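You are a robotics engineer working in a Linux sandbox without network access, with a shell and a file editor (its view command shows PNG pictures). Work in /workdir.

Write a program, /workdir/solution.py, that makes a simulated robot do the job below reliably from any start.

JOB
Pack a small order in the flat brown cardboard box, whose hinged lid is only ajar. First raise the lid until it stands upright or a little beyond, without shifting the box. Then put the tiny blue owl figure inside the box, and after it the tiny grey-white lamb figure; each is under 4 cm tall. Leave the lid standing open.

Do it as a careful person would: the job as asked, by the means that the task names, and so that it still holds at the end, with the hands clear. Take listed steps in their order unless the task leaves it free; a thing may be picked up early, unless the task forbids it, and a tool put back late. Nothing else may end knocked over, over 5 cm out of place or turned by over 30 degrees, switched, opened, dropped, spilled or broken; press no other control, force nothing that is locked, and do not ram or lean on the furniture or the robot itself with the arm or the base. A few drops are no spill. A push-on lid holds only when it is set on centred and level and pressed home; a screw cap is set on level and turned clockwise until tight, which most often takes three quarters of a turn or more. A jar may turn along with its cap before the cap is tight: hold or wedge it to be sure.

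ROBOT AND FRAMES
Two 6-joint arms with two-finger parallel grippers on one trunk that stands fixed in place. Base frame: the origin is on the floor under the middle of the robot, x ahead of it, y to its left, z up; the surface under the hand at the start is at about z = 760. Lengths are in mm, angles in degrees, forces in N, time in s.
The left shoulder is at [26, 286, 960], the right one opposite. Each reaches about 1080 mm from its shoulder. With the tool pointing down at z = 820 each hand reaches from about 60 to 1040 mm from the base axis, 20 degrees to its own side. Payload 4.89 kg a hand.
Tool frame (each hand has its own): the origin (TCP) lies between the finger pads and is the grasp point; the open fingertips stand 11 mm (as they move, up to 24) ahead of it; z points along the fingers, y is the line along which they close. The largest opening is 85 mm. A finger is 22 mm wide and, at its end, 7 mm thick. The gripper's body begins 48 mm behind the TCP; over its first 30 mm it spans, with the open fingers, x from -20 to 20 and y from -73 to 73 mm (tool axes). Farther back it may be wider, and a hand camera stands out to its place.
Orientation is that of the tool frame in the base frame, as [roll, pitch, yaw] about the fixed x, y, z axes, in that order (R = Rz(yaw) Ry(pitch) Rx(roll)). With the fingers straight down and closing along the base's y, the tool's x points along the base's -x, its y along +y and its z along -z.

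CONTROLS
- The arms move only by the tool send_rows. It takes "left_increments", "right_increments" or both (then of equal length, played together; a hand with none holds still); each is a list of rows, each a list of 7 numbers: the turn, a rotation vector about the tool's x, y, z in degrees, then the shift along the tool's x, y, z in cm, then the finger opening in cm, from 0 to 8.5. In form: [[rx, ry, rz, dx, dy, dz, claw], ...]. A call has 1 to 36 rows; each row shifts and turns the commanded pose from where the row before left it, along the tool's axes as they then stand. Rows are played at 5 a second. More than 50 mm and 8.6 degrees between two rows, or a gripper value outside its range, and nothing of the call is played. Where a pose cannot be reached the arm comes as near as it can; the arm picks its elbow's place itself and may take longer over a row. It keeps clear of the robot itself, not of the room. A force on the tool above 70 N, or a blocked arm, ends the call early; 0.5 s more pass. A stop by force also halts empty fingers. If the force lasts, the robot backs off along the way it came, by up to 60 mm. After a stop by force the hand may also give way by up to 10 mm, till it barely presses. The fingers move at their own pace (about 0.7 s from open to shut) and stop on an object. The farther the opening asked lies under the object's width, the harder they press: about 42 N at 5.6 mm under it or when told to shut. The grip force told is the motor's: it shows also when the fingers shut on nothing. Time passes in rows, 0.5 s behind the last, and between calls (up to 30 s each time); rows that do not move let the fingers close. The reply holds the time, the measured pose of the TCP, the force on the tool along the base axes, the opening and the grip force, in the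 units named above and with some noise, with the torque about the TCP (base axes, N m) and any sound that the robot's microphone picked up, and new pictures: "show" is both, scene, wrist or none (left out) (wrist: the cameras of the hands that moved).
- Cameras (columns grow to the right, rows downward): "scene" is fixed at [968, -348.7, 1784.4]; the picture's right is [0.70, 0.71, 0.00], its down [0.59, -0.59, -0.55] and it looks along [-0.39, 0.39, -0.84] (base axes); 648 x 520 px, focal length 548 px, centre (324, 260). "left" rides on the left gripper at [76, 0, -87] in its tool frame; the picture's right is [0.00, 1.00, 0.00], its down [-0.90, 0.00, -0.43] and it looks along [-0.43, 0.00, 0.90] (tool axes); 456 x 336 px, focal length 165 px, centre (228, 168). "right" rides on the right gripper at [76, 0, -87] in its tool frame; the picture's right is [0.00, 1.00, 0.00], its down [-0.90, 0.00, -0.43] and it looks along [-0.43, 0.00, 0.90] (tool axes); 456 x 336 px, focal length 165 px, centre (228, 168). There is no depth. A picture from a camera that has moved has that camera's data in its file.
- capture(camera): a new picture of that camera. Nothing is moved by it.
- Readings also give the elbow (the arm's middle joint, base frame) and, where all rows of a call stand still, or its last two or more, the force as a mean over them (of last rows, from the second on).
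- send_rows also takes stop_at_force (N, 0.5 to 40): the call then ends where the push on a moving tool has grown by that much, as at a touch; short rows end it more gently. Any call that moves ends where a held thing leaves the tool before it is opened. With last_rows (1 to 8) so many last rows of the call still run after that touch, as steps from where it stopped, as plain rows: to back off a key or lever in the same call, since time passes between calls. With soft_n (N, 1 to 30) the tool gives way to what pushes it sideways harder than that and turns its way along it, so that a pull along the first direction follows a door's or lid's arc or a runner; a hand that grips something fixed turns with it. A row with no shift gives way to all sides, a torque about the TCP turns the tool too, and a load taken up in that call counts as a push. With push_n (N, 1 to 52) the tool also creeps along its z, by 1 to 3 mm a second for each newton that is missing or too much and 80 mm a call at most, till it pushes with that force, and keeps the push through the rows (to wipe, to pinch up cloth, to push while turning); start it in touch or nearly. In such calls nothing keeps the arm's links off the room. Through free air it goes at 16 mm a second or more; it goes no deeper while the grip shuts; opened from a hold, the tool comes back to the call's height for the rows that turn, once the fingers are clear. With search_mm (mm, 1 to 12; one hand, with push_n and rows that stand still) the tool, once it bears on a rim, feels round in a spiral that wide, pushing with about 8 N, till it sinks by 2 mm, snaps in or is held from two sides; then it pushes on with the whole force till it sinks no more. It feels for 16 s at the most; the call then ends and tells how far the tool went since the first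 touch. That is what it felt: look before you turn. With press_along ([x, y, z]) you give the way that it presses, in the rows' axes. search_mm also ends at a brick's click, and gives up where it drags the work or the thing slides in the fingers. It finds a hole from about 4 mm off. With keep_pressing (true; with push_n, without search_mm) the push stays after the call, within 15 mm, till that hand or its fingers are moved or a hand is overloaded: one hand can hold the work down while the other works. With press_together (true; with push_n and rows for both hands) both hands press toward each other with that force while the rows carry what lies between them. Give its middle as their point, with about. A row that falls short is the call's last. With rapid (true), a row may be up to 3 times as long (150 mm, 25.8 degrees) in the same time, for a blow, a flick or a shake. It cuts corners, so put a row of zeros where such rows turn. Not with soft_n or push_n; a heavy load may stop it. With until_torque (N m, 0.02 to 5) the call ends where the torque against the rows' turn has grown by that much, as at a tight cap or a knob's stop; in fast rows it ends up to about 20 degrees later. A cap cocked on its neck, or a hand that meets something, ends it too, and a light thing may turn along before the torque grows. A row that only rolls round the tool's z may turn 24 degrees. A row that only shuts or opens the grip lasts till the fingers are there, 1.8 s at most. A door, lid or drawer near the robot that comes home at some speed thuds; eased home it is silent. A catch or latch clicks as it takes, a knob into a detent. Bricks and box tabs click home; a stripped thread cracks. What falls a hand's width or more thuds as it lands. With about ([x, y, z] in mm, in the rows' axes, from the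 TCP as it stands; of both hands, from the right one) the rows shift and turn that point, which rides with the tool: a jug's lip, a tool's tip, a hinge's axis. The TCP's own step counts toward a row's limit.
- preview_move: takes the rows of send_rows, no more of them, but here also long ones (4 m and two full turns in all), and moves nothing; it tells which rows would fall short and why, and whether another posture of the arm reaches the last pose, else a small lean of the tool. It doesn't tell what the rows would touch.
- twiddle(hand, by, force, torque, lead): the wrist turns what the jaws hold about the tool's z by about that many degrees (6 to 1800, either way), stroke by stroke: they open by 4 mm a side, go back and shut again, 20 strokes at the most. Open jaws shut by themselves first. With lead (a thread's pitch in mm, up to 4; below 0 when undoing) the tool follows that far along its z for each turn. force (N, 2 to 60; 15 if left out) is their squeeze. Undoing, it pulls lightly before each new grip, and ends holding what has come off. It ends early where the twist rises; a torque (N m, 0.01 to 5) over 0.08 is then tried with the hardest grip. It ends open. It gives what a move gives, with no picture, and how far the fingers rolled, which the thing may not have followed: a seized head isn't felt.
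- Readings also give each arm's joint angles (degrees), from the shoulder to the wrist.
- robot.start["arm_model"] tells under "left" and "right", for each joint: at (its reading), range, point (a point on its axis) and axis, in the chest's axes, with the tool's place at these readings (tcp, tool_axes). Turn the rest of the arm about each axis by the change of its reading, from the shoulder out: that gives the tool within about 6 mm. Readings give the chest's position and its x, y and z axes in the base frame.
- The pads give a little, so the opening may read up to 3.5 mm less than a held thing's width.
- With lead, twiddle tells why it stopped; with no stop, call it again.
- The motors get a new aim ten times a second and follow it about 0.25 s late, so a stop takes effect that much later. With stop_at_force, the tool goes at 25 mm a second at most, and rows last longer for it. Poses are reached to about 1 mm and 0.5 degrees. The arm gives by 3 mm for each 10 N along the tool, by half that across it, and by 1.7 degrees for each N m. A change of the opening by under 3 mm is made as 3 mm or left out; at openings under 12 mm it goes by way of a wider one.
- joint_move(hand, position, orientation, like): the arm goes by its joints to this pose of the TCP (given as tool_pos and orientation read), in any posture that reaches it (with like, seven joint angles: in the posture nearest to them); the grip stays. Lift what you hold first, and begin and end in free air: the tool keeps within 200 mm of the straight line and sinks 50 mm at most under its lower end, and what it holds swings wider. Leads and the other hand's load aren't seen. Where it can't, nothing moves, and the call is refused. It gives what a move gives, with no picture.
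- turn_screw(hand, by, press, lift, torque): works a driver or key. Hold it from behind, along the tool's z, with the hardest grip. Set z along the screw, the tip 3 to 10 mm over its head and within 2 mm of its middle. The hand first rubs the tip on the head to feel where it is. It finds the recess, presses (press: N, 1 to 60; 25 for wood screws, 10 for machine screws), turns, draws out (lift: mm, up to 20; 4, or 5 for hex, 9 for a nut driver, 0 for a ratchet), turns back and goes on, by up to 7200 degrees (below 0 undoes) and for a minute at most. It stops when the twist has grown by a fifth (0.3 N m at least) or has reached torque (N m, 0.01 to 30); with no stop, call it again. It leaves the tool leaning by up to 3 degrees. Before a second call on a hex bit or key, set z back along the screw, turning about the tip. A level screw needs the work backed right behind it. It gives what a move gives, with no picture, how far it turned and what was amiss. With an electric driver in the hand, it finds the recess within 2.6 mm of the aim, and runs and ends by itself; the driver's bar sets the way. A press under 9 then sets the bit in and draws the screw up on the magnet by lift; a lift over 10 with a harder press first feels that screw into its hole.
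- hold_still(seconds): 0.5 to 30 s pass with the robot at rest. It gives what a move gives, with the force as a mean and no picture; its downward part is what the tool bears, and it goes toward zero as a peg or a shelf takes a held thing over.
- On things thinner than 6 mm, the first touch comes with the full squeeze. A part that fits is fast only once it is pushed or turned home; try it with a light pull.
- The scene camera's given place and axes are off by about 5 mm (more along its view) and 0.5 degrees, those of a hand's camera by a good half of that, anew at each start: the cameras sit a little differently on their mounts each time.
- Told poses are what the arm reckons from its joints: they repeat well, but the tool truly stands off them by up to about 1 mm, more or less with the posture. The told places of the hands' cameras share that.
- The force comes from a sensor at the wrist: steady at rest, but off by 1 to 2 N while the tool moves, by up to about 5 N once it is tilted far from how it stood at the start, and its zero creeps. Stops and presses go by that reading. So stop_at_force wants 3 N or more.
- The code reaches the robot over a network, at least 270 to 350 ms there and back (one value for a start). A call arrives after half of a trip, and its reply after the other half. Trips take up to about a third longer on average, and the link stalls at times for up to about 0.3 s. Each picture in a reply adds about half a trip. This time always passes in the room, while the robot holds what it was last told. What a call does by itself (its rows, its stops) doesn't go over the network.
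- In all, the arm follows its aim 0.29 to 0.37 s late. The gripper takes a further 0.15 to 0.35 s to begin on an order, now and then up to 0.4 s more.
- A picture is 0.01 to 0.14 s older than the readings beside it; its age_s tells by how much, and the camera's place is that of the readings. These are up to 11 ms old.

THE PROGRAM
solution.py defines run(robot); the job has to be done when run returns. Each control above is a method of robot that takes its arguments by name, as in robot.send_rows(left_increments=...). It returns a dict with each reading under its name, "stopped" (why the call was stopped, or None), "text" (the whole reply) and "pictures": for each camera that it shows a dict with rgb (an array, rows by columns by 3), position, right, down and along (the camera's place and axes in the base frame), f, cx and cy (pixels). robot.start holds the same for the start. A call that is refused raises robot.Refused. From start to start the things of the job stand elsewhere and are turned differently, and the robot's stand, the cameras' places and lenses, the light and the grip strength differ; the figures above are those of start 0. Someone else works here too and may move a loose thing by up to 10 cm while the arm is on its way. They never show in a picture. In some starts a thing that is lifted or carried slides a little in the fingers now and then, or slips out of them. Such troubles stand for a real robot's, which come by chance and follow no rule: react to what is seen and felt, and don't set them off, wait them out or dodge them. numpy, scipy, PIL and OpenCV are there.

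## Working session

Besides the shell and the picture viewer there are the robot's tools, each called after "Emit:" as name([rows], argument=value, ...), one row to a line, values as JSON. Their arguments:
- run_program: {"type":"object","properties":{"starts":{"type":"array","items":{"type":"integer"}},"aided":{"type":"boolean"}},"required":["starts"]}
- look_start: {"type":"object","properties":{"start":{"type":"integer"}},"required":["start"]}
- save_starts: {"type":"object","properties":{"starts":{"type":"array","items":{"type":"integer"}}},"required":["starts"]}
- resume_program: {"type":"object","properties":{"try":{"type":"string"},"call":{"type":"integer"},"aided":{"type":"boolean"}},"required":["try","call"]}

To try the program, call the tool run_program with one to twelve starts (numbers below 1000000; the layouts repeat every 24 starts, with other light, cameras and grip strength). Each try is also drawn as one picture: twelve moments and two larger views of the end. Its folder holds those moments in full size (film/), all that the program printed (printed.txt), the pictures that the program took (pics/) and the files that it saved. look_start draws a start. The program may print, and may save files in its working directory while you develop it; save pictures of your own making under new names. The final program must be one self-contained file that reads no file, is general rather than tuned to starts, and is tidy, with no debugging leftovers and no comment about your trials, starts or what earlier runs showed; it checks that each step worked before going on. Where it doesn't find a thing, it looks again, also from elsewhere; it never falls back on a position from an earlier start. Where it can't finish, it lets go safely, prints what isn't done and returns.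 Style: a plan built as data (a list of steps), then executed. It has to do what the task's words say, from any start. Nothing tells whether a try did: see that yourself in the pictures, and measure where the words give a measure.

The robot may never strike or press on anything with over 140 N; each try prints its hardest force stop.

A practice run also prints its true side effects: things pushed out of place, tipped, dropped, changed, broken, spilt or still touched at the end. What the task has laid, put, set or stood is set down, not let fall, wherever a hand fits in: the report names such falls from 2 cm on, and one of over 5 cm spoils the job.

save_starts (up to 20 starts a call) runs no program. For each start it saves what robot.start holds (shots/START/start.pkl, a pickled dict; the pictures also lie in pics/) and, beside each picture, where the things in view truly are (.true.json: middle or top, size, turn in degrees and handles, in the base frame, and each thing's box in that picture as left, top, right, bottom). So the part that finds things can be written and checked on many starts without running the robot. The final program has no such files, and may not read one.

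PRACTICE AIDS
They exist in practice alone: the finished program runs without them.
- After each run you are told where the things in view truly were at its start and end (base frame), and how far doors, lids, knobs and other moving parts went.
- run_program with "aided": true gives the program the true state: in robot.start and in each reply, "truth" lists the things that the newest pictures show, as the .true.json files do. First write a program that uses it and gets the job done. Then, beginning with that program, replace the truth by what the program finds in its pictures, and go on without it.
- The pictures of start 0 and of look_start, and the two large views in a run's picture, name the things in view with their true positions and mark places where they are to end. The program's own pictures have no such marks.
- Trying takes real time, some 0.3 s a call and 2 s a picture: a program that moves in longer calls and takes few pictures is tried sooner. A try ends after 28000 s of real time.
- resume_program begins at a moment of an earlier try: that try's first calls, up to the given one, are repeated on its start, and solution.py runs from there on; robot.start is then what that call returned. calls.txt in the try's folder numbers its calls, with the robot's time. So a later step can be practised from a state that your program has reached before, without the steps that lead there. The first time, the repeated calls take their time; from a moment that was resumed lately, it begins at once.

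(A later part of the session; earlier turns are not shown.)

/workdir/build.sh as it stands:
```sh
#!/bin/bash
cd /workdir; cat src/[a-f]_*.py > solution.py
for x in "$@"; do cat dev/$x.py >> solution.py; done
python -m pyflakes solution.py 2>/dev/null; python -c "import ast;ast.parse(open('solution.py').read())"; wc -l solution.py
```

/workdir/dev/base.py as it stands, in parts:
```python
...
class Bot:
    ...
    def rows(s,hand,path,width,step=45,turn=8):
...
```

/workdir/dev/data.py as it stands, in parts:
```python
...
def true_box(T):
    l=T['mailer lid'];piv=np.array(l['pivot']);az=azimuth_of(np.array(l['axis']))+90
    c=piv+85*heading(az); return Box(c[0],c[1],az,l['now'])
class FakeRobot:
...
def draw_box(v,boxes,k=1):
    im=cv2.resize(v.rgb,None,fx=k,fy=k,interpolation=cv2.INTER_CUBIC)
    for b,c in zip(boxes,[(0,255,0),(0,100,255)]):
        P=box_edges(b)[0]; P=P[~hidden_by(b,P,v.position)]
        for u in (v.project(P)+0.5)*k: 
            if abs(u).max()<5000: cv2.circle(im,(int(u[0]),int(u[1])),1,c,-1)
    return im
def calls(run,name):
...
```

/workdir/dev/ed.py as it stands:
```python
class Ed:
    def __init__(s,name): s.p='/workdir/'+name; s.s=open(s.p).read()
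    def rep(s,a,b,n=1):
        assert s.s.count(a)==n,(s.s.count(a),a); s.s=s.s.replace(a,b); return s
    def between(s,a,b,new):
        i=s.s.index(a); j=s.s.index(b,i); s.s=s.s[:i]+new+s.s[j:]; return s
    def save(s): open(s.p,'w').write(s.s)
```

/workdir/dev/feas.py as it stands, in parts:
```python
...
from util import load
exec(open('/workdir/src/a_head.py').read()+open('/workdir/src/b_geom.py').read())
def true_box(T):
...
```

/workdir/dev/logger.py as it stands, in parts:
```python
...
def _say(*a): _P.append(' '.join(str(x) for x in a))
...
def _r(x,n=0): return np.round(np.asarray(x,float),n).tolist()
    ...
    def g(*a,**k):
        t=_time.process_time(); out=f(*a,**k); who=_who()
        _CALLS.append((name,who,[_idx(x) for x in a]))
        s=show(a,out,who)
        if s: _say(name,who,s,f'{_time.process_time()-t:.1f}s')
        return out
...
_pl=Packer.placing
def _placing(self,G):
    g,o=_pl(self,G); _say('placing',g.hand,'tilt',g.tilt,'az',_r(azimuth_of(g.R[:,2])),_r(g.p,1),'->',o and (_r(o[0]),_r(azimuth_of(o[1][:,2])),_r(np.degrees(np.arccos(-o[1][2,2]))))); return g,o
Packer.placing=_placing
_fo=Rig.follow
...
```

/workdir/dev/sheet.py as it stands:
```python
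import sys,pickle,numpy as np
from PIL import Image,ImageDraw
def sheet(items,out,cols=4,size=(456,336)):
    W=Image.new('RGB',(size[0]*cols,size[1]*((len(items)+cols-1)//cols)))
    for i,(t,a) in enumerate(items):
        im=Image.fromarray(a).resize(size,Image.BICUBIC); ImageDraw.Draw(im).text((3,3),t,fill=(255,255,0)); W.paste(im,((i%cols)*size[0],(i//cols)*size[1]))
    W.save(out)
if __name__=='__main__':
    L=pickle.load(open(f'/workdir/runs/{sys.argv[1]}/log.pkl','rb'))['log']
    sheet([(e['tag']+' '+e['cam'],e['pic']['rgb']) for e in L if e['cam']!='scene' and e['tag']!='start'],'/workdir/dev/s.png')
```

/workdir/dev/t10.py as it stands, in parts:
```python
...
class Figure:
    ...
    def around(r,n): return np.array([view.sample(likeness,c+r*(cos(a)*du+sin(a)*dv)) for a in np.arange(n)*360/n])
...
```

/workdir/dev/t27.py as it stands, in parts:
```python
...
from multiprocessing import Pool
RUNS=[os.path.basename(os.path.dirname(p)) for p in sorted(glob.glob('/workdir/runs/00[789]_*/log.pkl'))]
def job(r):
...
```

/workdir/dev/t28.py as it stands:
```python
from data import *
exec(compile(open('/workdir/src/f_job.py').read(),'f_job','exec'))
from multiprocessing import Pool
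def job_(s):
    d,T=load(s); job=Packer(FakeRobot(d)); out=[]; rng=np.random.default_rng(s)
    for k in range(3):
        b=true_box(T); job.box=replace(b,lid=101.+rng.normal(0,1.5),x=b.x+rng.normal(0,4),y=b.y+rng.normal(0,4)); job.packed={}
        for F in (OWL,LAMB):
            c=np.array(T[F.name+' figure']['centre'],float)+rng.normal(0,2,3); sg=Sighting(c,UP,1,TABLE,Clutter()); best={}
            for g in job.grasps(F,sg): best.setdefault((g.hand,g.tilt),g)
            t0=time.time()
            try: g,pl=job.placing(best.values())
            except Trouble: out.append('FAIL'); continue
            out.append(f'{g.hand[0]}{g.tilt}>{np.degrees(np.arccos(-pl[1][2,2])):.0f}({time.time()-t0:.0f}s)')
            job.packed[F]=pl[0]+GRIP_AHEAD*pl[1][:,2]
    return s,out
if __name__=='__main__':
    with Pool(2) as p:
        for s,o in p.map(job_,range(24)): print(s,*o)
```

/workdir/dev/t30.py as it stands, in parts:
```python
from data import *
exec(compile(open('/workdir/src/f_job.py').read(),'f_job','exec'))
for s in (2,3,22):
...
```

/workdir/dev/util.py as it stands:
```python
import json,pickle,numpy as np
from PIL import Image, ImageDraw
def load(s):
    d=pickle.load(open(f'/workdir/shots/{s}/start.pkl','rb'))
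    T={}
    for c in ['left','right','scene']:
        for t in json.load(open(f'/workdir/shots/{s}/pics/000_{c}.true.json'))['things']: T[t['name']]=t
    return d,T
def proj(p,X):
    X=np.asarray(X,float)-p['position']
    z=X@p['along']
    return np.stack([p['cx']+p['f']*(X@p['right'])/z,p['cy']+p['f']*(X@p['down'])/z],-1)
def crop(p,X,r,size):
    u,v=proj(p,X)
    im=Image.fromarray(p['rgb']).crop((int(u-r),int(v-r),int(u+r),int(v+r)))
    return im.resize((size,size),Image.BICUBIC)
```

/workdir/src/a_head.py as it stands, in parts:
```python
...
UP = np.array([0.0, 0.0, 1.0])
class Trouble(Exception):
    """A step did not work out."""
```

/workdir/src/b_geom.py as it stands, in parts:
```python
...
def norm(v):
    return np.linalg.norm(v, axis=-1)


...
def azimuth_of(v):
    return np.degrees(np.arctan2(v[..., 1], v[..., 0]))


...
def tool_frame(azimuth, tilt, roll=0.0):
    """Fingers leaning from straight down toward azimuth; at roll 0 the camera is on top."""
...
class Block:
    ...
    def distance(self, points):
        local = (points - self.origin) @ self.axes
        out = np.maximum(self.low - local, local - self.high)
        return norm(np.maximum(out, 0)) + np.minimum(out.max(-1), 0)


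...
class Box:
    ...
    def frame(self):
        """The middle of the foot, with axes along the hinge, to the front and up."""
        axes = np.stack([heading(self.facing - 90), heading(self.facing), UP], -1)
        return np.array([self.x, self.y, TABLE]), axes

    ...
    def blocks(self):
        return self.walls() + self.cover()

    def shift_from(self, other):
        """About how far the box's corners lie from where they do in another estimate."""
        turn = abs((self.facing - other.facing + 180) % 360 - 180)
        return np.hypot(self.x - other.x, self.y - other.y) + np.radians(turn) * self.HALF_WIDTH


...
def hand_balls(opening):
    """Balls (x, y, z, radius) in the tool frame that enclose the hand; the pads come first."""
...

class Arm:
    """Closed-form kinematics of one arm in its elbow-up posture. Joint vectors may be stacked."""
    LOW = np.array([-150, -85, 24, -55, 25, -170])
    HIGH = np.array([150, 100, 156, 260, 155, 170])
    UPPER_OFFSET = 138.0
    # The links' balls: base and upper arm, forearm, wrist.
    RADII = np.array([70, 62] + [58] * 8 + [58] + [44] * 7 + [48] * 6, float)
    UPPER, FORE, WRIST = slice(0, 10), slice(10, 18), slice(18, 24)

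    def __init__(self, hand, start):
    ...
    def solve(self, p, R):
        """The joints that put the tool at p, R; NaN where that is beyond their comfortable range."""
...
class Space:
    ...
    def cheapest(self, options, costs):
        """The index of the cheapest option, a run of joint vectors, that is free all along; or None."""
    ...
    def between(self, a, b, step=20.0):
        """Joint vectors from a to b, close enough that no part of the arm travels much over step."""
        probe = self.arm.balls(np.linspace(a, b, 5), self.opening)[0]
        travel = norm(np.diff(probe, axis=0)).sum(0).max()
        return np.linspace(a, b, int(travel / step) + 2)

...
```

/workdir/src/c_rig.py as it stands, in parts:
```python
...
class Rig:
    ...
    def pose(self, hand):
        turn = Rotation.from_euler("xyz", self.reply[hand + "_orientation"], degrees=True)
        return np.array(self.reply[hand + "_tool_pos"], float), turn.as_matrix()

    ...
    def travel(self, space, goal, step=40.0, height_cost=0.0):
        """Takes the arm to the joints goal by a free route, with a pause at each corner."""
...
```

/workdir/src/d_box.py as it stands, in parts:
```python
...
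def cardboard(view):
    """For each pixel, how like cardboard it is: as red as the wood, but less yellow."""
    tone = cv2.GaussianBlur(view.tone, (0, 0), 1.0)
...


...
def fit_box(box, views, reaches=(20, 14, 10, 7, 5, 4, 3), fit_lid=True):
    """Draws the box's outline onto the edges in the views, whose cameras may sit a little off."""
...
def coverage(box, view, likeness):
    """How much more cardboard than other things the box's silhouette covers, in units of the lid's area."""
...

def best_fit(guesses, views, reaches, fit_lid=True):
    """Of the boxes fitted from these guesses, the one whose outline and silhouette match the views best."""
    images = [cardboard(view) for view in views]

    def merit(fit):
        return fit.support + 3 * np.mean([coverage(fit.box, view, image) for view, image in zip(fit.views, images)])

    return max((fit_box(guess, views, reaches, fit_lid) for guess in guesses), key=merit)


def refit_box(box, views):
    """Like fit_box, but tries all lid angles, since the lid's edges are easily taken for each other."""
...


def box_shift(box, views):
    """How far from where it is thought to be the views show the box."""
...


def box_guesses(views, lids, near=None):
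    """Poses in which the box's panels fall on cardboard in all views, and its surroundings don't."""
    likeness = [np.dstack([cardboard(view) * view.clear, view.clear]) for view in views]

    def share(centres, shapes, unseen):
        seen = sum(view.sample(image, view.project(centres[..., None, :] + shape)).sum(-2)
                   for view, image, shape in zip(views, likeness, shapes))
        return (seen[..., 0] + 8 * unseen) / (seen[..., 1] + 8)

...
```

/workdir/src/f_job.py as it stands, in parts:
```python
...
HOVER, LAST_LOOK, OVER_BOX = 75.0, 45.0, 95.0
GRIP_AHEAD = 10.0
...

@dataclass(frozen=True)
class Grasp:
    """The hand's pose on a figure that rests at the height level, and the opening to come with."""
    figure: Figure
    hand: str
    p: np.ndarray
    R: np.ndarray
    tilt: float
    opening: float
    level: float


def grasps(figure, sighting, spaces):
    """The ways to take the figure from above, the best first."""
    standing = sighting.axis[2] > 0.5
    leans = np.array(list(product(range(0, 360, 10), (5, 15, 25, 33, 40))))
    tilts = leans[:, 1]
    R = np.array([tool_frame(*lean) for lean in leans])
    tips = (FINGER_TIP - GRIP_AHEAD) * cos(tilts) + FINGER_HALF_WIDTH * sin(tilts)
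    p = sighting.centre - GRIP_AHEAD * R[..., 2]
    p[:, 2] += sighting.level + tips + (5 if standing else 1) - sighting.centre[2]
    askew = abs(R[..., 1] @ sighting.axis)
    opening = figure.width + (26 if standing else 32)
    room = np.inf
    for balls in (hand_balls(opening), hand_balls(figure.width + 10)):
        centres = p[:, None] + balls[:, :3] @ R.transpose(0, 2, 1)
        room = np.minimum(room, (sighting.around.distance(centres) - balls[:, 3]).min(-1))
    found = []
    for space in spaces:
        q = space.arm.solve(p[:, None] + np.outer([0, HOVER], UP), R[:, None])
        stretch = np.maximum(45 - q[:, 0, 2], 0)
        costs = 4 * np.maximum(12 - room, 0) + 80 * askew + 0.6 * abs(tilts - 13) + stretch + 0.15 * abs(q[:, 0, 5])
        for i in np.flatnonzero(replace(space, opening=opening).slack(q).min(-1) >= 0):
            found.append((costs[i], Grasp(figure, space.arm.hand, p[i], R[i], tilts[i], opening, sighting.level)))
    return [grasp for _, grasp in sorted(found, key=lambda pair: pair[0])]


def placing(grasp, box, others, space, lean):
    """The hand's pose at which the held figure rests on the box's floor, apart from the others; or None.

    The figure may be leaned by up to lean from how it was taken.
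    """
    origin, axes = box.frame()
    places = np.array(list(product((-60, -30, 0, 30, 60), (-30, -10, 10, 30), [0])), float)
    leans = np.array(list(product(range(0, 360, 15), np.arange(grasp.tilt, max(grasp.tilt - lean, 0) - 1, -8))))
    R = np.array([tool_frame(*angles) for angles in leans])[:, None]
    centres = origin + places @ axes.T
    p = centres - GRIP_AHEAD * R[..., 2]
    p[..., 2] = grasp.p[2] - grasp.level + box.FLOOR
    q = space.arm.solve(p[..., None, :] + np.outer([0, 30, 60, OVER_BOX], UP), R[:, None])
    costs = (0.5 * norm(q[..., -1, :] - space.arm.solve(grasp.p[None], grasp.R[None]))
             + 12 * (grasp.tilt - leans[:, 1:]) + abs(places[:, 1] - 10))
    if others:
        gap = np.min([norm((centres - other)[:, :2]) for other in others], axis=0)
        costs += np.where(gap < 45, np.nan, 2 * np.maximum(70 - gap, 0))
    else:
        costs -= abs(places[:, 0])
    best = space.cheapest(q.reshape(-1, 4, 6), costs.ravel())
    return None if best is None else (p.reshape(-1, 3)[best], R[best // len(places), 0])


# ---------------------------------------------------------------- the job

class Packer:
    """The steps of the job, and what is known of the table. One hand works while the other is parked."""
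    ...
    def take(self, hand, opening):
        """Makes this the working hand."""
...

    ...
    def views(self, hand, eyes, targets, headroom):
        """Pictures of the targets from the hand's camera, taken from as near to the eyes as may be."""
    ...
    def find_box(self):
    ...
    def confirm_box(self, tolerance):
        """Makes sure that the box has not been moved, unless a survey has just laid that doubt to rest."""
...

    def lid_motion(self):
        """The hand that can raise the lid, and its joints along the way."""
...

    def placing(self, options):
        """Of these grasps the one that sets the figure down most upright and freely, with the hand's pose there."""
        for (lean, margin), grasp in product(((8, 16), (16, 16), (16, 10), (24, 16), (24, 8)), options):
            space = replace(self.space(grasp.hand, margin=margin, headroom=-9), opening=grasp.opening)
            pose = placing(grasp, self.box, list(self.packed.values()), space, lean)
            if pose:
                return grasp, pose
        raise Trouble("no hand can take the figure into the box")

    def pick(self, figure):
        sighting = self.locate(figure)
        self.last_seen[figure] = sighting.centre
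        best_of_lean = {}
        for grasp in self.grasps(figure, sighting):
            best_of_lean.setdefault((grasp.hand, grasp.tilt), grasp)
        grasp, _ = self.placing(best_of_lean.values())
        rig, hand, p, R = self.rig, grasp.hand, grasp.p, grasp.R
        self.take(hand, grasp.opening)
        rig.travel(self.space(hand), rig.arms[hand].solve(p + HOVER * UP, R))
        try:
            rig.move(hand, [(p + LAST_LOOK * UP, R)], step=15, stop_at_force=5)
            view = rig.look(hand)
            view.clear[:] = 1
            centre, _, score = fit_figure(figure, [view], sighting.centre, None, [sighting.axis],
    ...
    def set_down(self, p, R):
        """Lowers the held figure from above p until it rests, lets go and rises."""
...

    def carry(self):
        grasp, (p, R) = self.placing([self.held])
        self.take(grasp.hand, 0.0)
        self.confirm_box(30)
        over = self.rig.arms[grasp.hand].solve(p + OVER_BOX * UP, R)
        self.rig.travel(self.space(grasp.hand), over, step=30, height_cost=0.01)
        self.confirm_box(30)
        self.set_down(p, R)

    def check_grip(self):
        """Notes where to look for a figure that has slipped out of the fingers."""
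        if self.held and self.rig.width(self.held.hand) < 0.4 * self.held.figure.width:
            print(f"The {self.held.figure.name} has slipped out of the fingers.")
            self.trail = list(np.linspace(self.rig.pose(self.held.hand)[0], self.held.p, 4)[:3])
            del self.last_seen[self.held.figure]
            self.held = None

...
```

```bash
cd /workdir; python - <<'E'
import sys; sys.path.insert(0,'dev')
from ed import Ed
e=Ed('src/f_job.py')
e.between('def placing(grasp, box, others, space, lean):','# ---------------------------------------------------------------- the job','''@dataclass(frozen=True)
class Placing:
    """The hand's pose at which the figure, held by grasp, rests on the box's floor."""
    grasp: Grasp
    p: np.ndarray
    R: np.ndarray
    cost: float


def placing(grasp, box, others, space):
    """The placing that leans the figure least, keeps it apart from the others and leaves the hand room; or None."""
    origin, axes = box.frame()
    places = np.array(list(product(range(-60, 61, 30), range(-30, 41, 10), [0])), float)
    tilts = [tilt for tilt in grasp.tilt + np.arange(-24, 9, 8) if 0 <= tilt <= 40]
    leans = np.array(list(product(range(0, 360, 10), tilts)))
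    R = np.array([tool_frame(*lean) for lean in leans])[:, None]
    centres = origin + places @ axes.T
    p = centres - GRIP_AHEAD * R[..., 2]
    p[..., 2] = grasp.p[2] - grasp.level + box.FLOOR
    way = p[..., None, :] + np.outer([0, 30, 60, OVER_BOX], UP)
    q = space.arm.solve(way, R[:, None])
    costs = (0.5 * norm(q[..., -1, :] - space.arm.solve(grasp.p[None], grasp.R[None]))
             + 0.7 * (grasp.tilt - leans[:, 1:]) ** 2 + abs(places[:, 1] - 10)
             + 4 * np.maximum(16 - hand_room(way, R[:, None], grasp.opening, space.blocks).min(-1), 0) ** 2)
    if others:
        gap = np.min([norm((centres - other)[:, :2]) for other in others], axis=0)
        costs += np.where(gap < 45, np.nan, 2 * np.maximum(70 - gap, 0))
    else:
        costs += 60 - abs(places[:, 0])
    best = space.cheapest(q.reshape(-1, 4, 6), costs.ravel())
    return None if best is None else Placing(grasp, p.reshape(-1, 3)[best], R[best // len(places), 0], costs.flat[best])


''')
e.rep('''    room = np.inf
    for balls in (hand_balls(opening), hand_balls(figure.width + 10)):
        centres = p[:, None] + balls[:, :3] @ R.transpose(0, 2, 1)
        room = np.minimum(room, (sighting.around.distance(centres) - balls[:, 3]).min(-1))
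''','''    room = np.minimum(*(hand_room(p, R, width, [sighting.around]) for width in (opening, figure.width + 10)))
''')
e.between('    def placing(self, options):','    def pick(self, figure):','''    def placing(self, options):
        """The best placing for any of these grasps, of which the earlier ones are preferred."""
        found = []
        for rank, grasp in enumerate(options):
            if all(30 * rank + 100 < cost for cost, _ in found):
                space = replace(self.space(grasp.hand, margin=4, headroom=-9), opening=grasp.opening)
                if place := placing(grasp, self.box, list(self.packed.values()), space):
                    found.append((30 * rank + place.cost, place))
        if not found:
            raise Trouble("no hand can take the figure into the box")
        return min(found, key=lambda pair: pair[0])[1]

''')
e.rep("grasp, _ = self.placing(best_of_lean.values())","grasp = self.placing(best_of_lean.values()).grasp")
e.between('    def carry(self):','    def check_grip(self):','''    def carry(self):
        hand = self.held.hand
        self.take(hand, 0.0)
        self.confirm_box(30)
        place = self.placing([self.held])
        over = self.rig.arms[hand].solve(place.p + OVER_BOX * UP, place.R)
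        self.rig.travel(self.space(hand), over, step=30, height_cost=0.01)
        self.confirm_box(30)
        self.set_down(place.p, place.R)

''')
e.save()
e=Ed('src/b_geom.py')
e.rep('''class Arm:
''','''def hand_room(p, R, opening, blocks):
    """The gap between the hand at these poses and the nearest of the blocks."""
    balls = hand_balls(opening)
    centres = p[..., None, :] + balls[:, :3] @ R.swapaxes(-1, -2)
    return np.min([(block.distance(centres) - balls[:, 3]).min(-1) for block in blocks], axis=0)


class Arm:
''')
e.save()
e=Ed('dev/logger.py')
e.between("def _placing(self,G):","Packer.placing=","""def _placing(self,G):
    o=_pl(self,G); g=o.grasp; _say('placing',g.hand,'tilt',g.tilt,'az',_r(azimuth_of(g.R[:,2])),_r(g.p,1),'->',(_r(o.p),_r(azimuth_of(o.R[:,2])),_r(np.degrees(np.arccos(-o.R[2,2])))),'room',_r(hand_room(o.p,o.R,g.opening,self.box.blocks()))); return o
""")
e.save()
e=Ed('dev/t28.py')
e.rep("g,pl=job.placing(best.values())","o=job.placing(best.values()); g=o.grasp; pl=(o.p,o.R)")
e.rep("({time.time()-t0:.0f}s)","/{hand_room(o.p+np.outer([0,30,60,95],UP),o.R,g.opening,job.space(g.hand).blocks).min():.0f}({time.time()-t0:.0f}s)")
e.save()
E
./build.sh logger; cd dev; time OMP_NUM_THREADS=1 python t28.py
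```

```text
1401 solution.py
0 l15>15/17(0s) l33>25/11(3s) l15>15/15(1s) l33>25/11(3s) l25>25/15(1s) l33>25/11(3s)
1 l15>15/13(0s) r15>15/14(0s) l15>15/13(1s) r15>15/14(0s) l15>15/13(1s) r15>15/12(0s)
2 l15>23/13(4s) l33>25/10(2s) l15>23/13(3s) l33>25/7(2s) l15>23/13(5s) l33>25/10(2s)
3 l15>23/14(3s) l25>17/9(3s) l15>23/14(2s) l25>25/12(3s) l15>23/14(2s) l25>17/9(3s)
4 r25>25/18(2s) r15>15/16(0s) r25>25/18(2s) r15>15/16(0s) r25>25/18(3s) r15>15/16(1s)
5 l15>15/13(1s) r33>25/15(3s) l15>15/15(0s) r33>25/15(2s) l15>15/13(0s) r33>25/15(3s)
6 l15>15/16(0s) r5>5/14(0s) l15>15/16(0s) r15>15/14(0s) l15>15/16(0s) r5>5/14(0s)
7 l15>15/17(1s) r40>32/10(2s) l15>15/16(1s) r40>32/10(1s) l15>15/15(0s) r40>32/10(1s)
8 l15>15/16(1s) l40>32/14(3s) l15>15/18(0s) r40>32/14(1s) l15>15/18(0s) r40>32/14(2s)
9 l25>25/18(1s) r25>25/12(1s) l25>25/18(1s) r25>25/12(1s) l33>33/13(1s) r25>25/18(1s)
10 l25>25/13(3s) r25>17/12(2s) l15>15/13(1s) r15>15/12(2s) l15>15/14(1s) r15>15/12(1s)
11 r15>15/18(1s) r33>33/10(2s) r15>15/16(0s) r33>25/13(2s) r15>15/17(0s) r33>33/10(2s)
12 l15>15/18(1s) r15>15/15(1s) l15>15/18(0s) r15>15/15(1s) l15>15/18(0s) r15>15/15(0s)
13 l15>15/16(0s) r15>15/11(1s) l15>15/17(0s) r15>15/11(1s) l15>15/16(0s) r15>15/11(1s)
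14 l15>23/14(3s) r25>25/14(1s) l25>25/13(3s) r25>25/14(1s) l25>25/13(4s) r25>25/14(1s)
15 l15>15/15(0s) r15>7/13(1s) l15>15/15(0s) r25>25/15(1s) l15>15/17(0s) r15>15/14(2s)
16 l15>15/17(0s) r33>25/15(1s) l15>15/16(0s) r33>25/15(1s) l15>15/17(0s) r33>25/16(1s)
17 l15>15/18(0s) r15>15/15(0s) l15>15/16(0s) r15>15/15(1s) l15>15/17(0s) r15>15/15(0s)
18 l15>15/16(0s) l25>17/14(4s) l15>15/16(0s) l25>17/14(3s) l15>15/16(0s) l25>17/14(4s)
19 r15>15/16(0s) r33>25/13(2s) r15>15/16(1s) r33>25/14(2s) r15>15/16(0s) r33>25/13(2s)
20 l25>25/18(1s) r15>15/16(1s) l25>25/18(1s) r25>17/15(1s) l25>25/18(1s) r15>15/16(1s)
21 l25>25/14(1s) r15>15/14(1s) l25>25/14(1s) r25>17/15(1s) r25>25/19(2s) r25>17/15(1s)
22 l15>15/17(0s) r15>23/10(4s) l15>15/17(1s) r15>23/10(4s) l15>15/17(0s) r15>23/10(4s)
23 l15>15/18(0s) l33>25/14(1s) l15>15/16(0s) l33>25/14(1s) l15>15/16(0s) r33>25/14(2s)
real	1m52.762s
user	2m54.381s
sys	0m12.788s
```

```bash
cd /workdir/dev; cat > t31.py <<'E'
from data import *
exec(compile(open('/workdir/src/f_job.py').read(),'f_job','exec'))
from multiprocessing import Pool
def job_(s):
    d,T=load(s); job=Packer(FakeRobot(d)); out=[]; rng=np.random.default_rng(s); t=true_box(T)
    fit=find_box(list(job.rig.first_views.values()),(25,)); out.append(f'find {fit.box.shift_from(t):.0f}/{fit.box.lid-t.lid:.1f}/{fit.support:.2f}')
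    for lid in (16,18,20,22,24,26,28,50,85):
        job.box=replace(t,lid=lid,x=t.x+rng.normal(0,4),y=t.y+rng.normal(0,4),facing=t.facing+rng.normal(0,.7))
        try:
            h,q=job.lid_motion(); R=job.rig.arms[h].pose(q[0])[1]
            out.append(f"{h[0]}{(azimuth_of(R[:,2])-job.box.facing)%360-180:.0f}{'' if R[2,0]>0 else 'R'}")
        except Trouble: out.append('FAIL')
    return s,out
if __name__=='__main__':
    with Pool(2) as p:
        for s,o in p.map(job_,range(24)): print(s,*o)
E
time OMP_NUM_THREADS=1 python t31.py; cat > t32.py <<'E'
from data import *
from multiprocessing import Pool
RUNS=[os.path.basename(os.path.dirname(p)) for p in sorted(glob.glob('/workdir/runs/009_*/log.pkl')+glob.glob('/workdir/runs/01*/log.pkl'))]
def job(r):
    out=[]
    for who,(b,vs),T in calls(r,'refit_box'):
        t=true_box(T); f=refit_box(b,vs); out.append(f'{f.box.shift_from(t):.0f}/{f.box.lid-t.lid:.1f}/{f.support:.2f}')
    for who,(b,vs),T in calls(r,'box_shift'): out.append(f'{who[12:13]}{box_shift(b,vs):.0f}')
    return r,out
if __name__=='__main__':
    with Pool(2) as p:
        for r,o in p.map(job,RUNS): print(r,*o)
E
OMP_NUM_THREADS=1 python t32.py
```

```text
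0 find 2/-2.4/0.68 l-0 l-0 l0 l0 l0 l0 l0 l-0 l-0
1 find 3/-1.1/0.67 r-35 r-35 r-35 r-35 r-35 r-35 r-35 r20 l0
2 find 3/-1.2/0.65 r0 r0 r0 r0 r-0 r0 r0 l0 l0
3 find 9/-1.4/0.53 r20 r20 r20 r20 r20 r20 r20 l-0 l0
4 find 1/-1.2/0.68 l0 l0 l0 l0 l0 l0 l0 l0 l0
5 find 3/0.5/0.67 FAIL r-35 r-50 r-35 r-35 r-35 r-35 r20 l0
6 find 2/-1.0/0.67 r-0 r0 r0 r0 r0 r0 r-0 r0 l-0
7 find 3/-1.1/0.66 l0 l0 l0 l0 l-0 l0 l0 l-0 l-0
8 find 6/-0.5/0.67 l0 l0 l-0 l0 l0 l0 l-0 l-0 l-0
9 find 2/-0.3/0.69 r0 r0 r0 r-0 r0 r0 r0 r-0 r-0
10 find 3/-0.9/0.66 l35 l35 l35 l35 r20 r20 r0 l-0 l0
11 find 5/-0.9/0.68 r0 r0 r0 r0 r-0 r0 r0 l-0 l0
12 find 4/-0.6/0.62 r0 r0 r0 r0 r0 r0 r0 l0 l0
13 find 5/-0.3/0.64 l0 l0 l0 l0 l-0 l0 l-0 l0 l0
14 find 1/-0.7/0.66 r0 r0 r0 r0 r0 r0 r0 r-0 l-0
15 find 2/-1.2/0.64 l-20 l-20 r0 l-20 l-20 l-20 l-20 l0 l0
16 find 4/-1.0/0.71 l0 l0 l0 l0 l0 l0 l0 l0 l0
17 find 5/-0.4/0.71 r0 r0 r0 r0 r0 r0 r0 r-0 l-0
18 find 5/-0.5/0.65 l-35 l-35 l-35 l-20 l-20 l-20 l-20 l-0 l0
19 find 7/-0.7/0.69 l0 l0 l0 l0 l-0 l0 l-0 l0 l0
20 find 3/-1.0/0.64 l-0 l-0 l0 l0 l-0 l0 l0 l0 l-0
21 find 4/-1.4/0.66 r20 r20 r20 r20 r20 r20 r20 r0 l-0
22 find 4/-0.8/0.61 r-20 r-20 r-20 r-20 r-20 r-20 r-20 r-0 r0
23 find 1/-0.6/0.67 l-0 l-0 l-0 l-0 l0 l-0 l0 l-0 l-0
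009_start34 0/-0.7/0.61 2/0.0/0.53 5/-0.8/0.53 3/0.1/0.62 6/-0.2/0.57
009_start35 7/0.3/0.49 4/0.0/0.54 10/-0.5/0.57 5/-0.2/0.65 10/-0.6/0.58
009_start36 3/-0.6/0.66 2/-1.4/0.62 7/1.0/0.70 3/0.6/0.72 9/0.8/0.67
009_start39 6/-1.1/0.60 7/-0.9/0.62 6/-0.7/0.62 5/-0.8/0.64 7/-1.3/0.58
009_start40 3/-0.5/0.67 3/-1.0/0.63 4/0.3/0.70 6/1.9/0.67 9/0.7/0.66
009_start41 4/-0.1/0.60 3/-1.5/0.68 4/-1.1/0.68 6/0.0/0.70 4/0.9/0.71 8/1.2/0.68
010_start42 1/-0.7/0.67 6/-0.8/0.63 4/-0.3/0.61 3/-0.5/0.59 3/-0.2/0.59 5/-0.1/0.59 r4 c23 c3 c21 c2
010_start43 1/-0.6/0.68 5/-0.8/0.68 4/-0.8/0.71 2/0.9/0.73 3/0.8/0.74 2/0.7/0.73 r4 c17 c3 c33 c3
010_start44 2/-0.4/0.59 5/-0.2/0.62 4/-0.6/0.55 2/0.2/0.64 3/-0.4/0.57 r6 c18 c3 c6 c6
010_start45 4/-1.5/0.66 4/-1.5/0.60 5/0.2/0.59 5/0.1/0.60 6/0.0/0.60 r5 c11 c4 c14 c2
010_start46 4/-1.2/0.65 3/-0.9/0.67 2/-0.5/0.67 2/1.2/0.63 2/-0.6/0.68 r2 c18 c14 c18 c2
010_start47 2/-0.5/0.64 3/-0.7/0.64 2/9.4/0.66 4/0.8/0.74 3/0.6/0.74 r1 c8 c4 c7 c4
real	0m50.970s
user	1m22.608s
sys	0m0.390s
```

```bash
cd /workdir/dev; cat > t21.py <<'E'
from data import *
from multiprocessing import Pool
RUNS=[os.path.basename(os.path.dirname(p)) for p in sorted(glob.glob('/workdir/runs/00[789]_*/log.pkl')+glob.glob('/workdir/runs/01*/log.pkl'))]
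def job(r):
    out=[]
    for who,(b,vs),T in calls(r,'refit_box'):
        t=true_box(T); f0=fit_box(b,vs); images=[cardboard(x) for x in vs]; rows=[]
        for lid in range(5,116,3):
            f=fit_box(replace(f0.box,lid=lid),f0.views,(6,4,3))
            rows.append((f.box.lid-t.lid,f.support,np.mean([coverage(f.box,x,i) for x,i in zip(f.views,images)]),f.box.lid,b.lid,f0.box.lid))
        out.append((r,who,np.array(rows)))
    return out
if __name__=='__main__':
    with Pool(2) as p: R=sum(p.map(job,RUNS),[])
    pickle.dump(R,open('t21.pkl','wb')); print(len(R))
E
OMP_NUM_THREADS=1 python t21.py
cat > t22.py <<'E'
import pickle,numpy as np
R=pickle.load(open('t21.pkl','rb'))
for w in (1,2,3,5):
    m=[]
    for r,who,a in R:
        v=a[:,1]+w*a[:,2]; good=abs(a[:,0])<3.5; bad=abs(a[:,0])>6
        m.append((v[good].max()-v[bad].max()) if good.any() else -9)
    o=np.argsort(m)[:6]; print(w,[(R[i][0][2:],round(m[i],3)) for i in o],round(np.median(m),3))
a=[x for x in R if x[0]=='010_start47'][2][2]; print(np.round(a[27:],2))
E
python t22.py; cat > t29.py <<'E'
from data import *
who,(b,vs),T=calls('010_start47','refit_box')[2]
f=refit_box(b,vs); t=true_box(T); print(b,t,f.box,fit_box(b,vs).box)
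row=np.hstack([draw_box(v,[t,f.box]) for v in vs[:3]]); r2=np.zeros((520,456*3,3),np.uint8); r2[:,:648]=draw_box(f.views[3],[t,f.box])
cv2.imwrite('s.png',np.vstack([row,r2])[...,::-1])
E
python t29.py
```

```text
101
1 [('9_start39', np.float64(-0.028)), ('8_start13', np.float64(0.025)), ('9_start41', np.float64(0.03)), ('0_start47', np.float64(0.03)), ('9_start40', np.float64(0.042)), ('9_start35', np.float64(0.053))] 0.146
2 [('0_start47', np.float64(-0.011)), ('8_start13', np.float64(0.018)), ('9_start39', np.float64(0.052)), ('0_start47', np.float64(0.074)), ('9_start35', np.float64(0.077)), ('0_start47', np.float64(0.078))] 0.205
3 [('0_start47', np.float64(-0.052)), ('8_start13', np.float64(0.012)), ('0_start47', np.float64(0.079)), ('0_start47', np.float64(0.082)), ('0_start42', np.float64(0.092)), ('0_start46', np.float64(0.096))] 0.261
5 [('0_start47', np.float64(-0.1)), ('8_start13', np.float64(0.003)), ('0_start47', np.float64(0.08)), ('0_start47', np.float64(0.098)), ('0_start46', np.float64(0.104)), ('9_start40', np.float64(0.104))] 0.373
[[-13.92   0.59   0.8   86.08 101.   100.69]
 [ -9.66   0.64   0.86  90.34 101.   100.69]
 [ -9.01   0.63   0.87  90.99 101.   100.69]
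 [ -3.93   0.56   0.96  96.07 101.   100.69]
 [ -1.13   0.65   1.01  98.87 101.   100.69]
 [  0.68   0.73   1.02 100.68 101.   100.69]
 [  2.68   0.63   1.05 102.68 101.   100.69]
 [  8.88   0.66   1.06 108.88 101.   100.69]
 [  9.3    0.66   1.07 109.3  101.   100.69]
 [ 12.29   0.64   1.06 112.29 101.   100.69]]
Box(x=442.42440858490284, y=-105.71068584622003, facing=45.82312831040783, lid=101.0) Box(x=np.float64(442.25166342980367), y=np.float64(-108.0554319007734), facing=np.float64(45.80692945510237), lid=100.0) Box(x=442.04874720885175, y=-108.57414575267613, facing=45.08285761107702, lid=109.42728768170124) Box(x=441.54846678200147, y=-107.75063045283278, facing=45.49689951000494, lid=100.68900266522593)
```

View /workdir/dev/s.png

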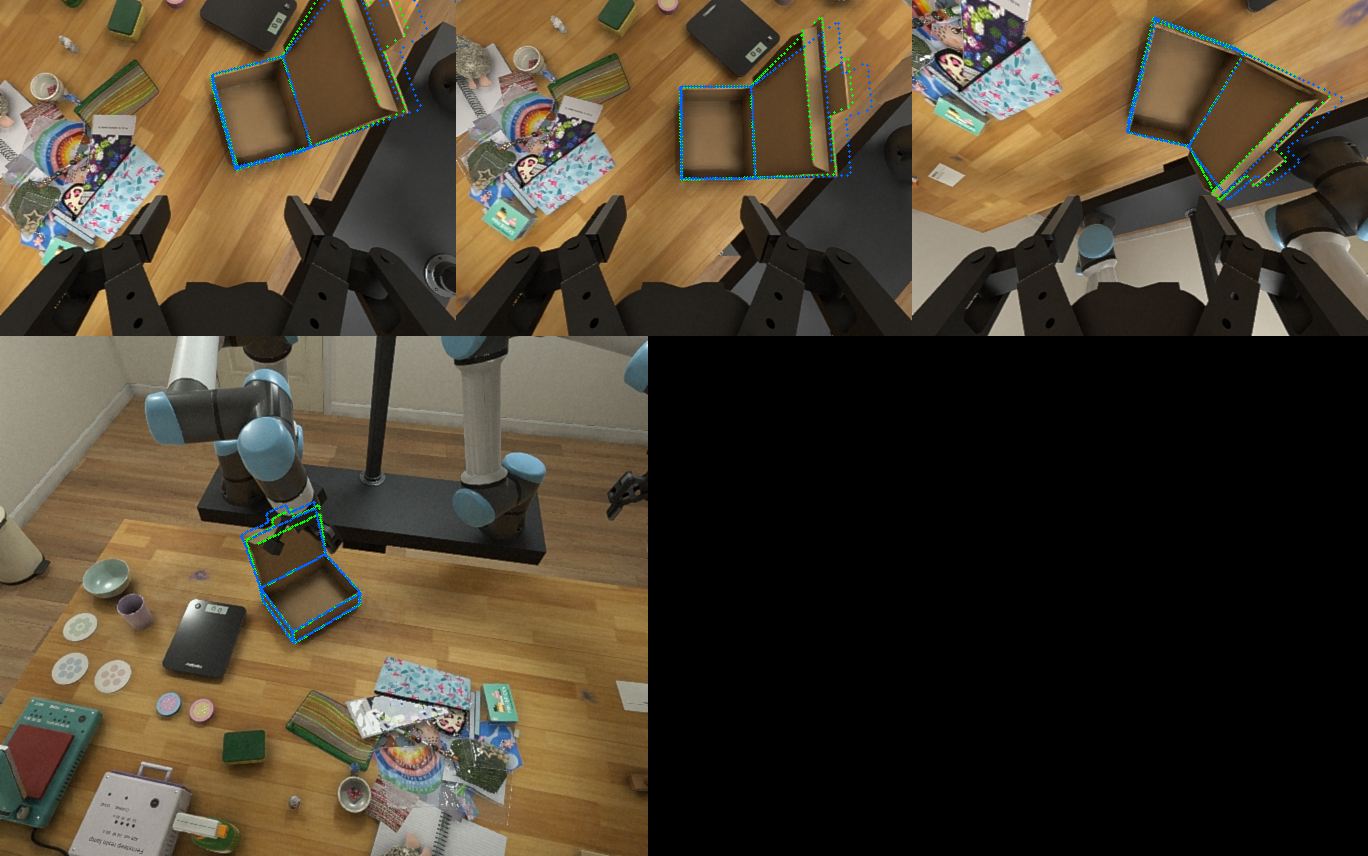

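```bash
cd /workdir; python - <<'E'
import sys; sys.path.insert(0,'dev')
from ed import Ed
e=Ed('src/d_box.py')
e.between('def best_fit(','def box_guesses(','''def best_fit(expected, guesses, views, reaches, fit_lid=True):
    """Of the fits from these guesses, the one whose outline and silhouette match the views best.

    A close call goes to the expected box's lid angle.
    """
    images = [cardboard(view) for view in views]

    def merit(fit):
        covered = np.mean([coverage(fit.box, view, image) for view, image in zip(fit.views, images)])
        return fit.support + 2 * covered - 0.008 * min(abs(fit.box.lid - expected.lid), 10)

    return max((fit_box(guess, views, reaches, fit_lid) for guess in guesses), key=merit)


def refit_box(box, views):
    """Like fit_box, but tries all lid angles, since the lid's edges are easily taken for each other."""
    fit = fit_box(box, views)
    fit = best_fit(box, [replace(fit.box, lid=lid) for lid in range(5, 116, 3)], fit.views, (6, 4, 3))
    return fit_box(fit.box, fit.views, (7, 5, 4, 3, 3))


def box_shift(box, views):
    """How far from where it is thought to be the views show the box."""
    shifts = [shift for shift in product(range(-100, 101, 25), repeat=2) if norm(shift) < 115]
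    guesses = [replace(box, x=box.x + dx, y=box.y + dy) for dx, dy in shifts]
    return best_fit(box, guesses, views, (14, 9, 5, 4, 3), fit_lid=False).box.shift_from(box)


''')
e.save()
E
./build.sh logger; cd dev; OMP_NUM_THREADS=1 python t32.py
```

```text
1405 solution.py
009_start34 0/-0.7/0.61 2/0.0/0.53 5/-0.8/0.53 3/0.1/0.62 6/-0.2/0.57
009_start35 8/-1.3/0.50 4/-0.8/0.54 10/-0.5/0.57 5/-0.2/0.65 10/-0.6/0.58
009_start36 3/-0.6/0.66 2/-1.4/0.62 7/1.0/0.70 3/0.6/0.72 9/0.8/0.67
009_start39 6/-1.1/0.60 7/-0.9/0.62 6/-0.7/0.62 5/-0.8/0.64 7/-1.3/0.58
009_start40 3/-0.5/0.67 3/-1.0/0.63 4/0.3/0.70 6/1.9/0.67 9/0.7/0.66
009_start41 3/-0.3/0.61 3/-1.5/0.68 4/-1.1/0.68 6/0.0/0.70 4/0.9/0.71 8/1.2/0.68
010_start42 1/-0.7/0.67 9/-3.3/0.59 4/-0.3/0.61 3/-0.5/0.59 3/-0.3/0.59 5/-0.1/0.59 r4 c23 c3 c21 c2
010_start43 1/-0.6/0.68 5/-0.8/0.68 4/-0.8/0.71 2/0.9/0.73 3/0.8/0.74 2/0.7/0.73 r4 c17 c3 c33 c3
010_start44 2/-0.4/0.59 5/-0.2/0.62 4/-0.6/0.55 2/0.2/0.64 3/-0.4/0.57 r6 c18 c3 c6 c6
010_start45 4/-1.5/0.66 4/-1.5/0.60 5/0.2/0.59 5/0.1/0.60 6/0.0/0.60 r5 c11 c4 c14 c2
010_start46 4/-1.2/0.65 3/-0.9/0.67 2/-0.5/0.67 2/1.2/0.63 2/-0.6/0.68 r2 c18 c14 c18 c2
010_start47 2/-0.5/0.64 3/-0.7/0.64 2/0.7/0.72 4/0.8/0.74 3/0.6/0.74 r1 c8 c4 c7 c4
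```

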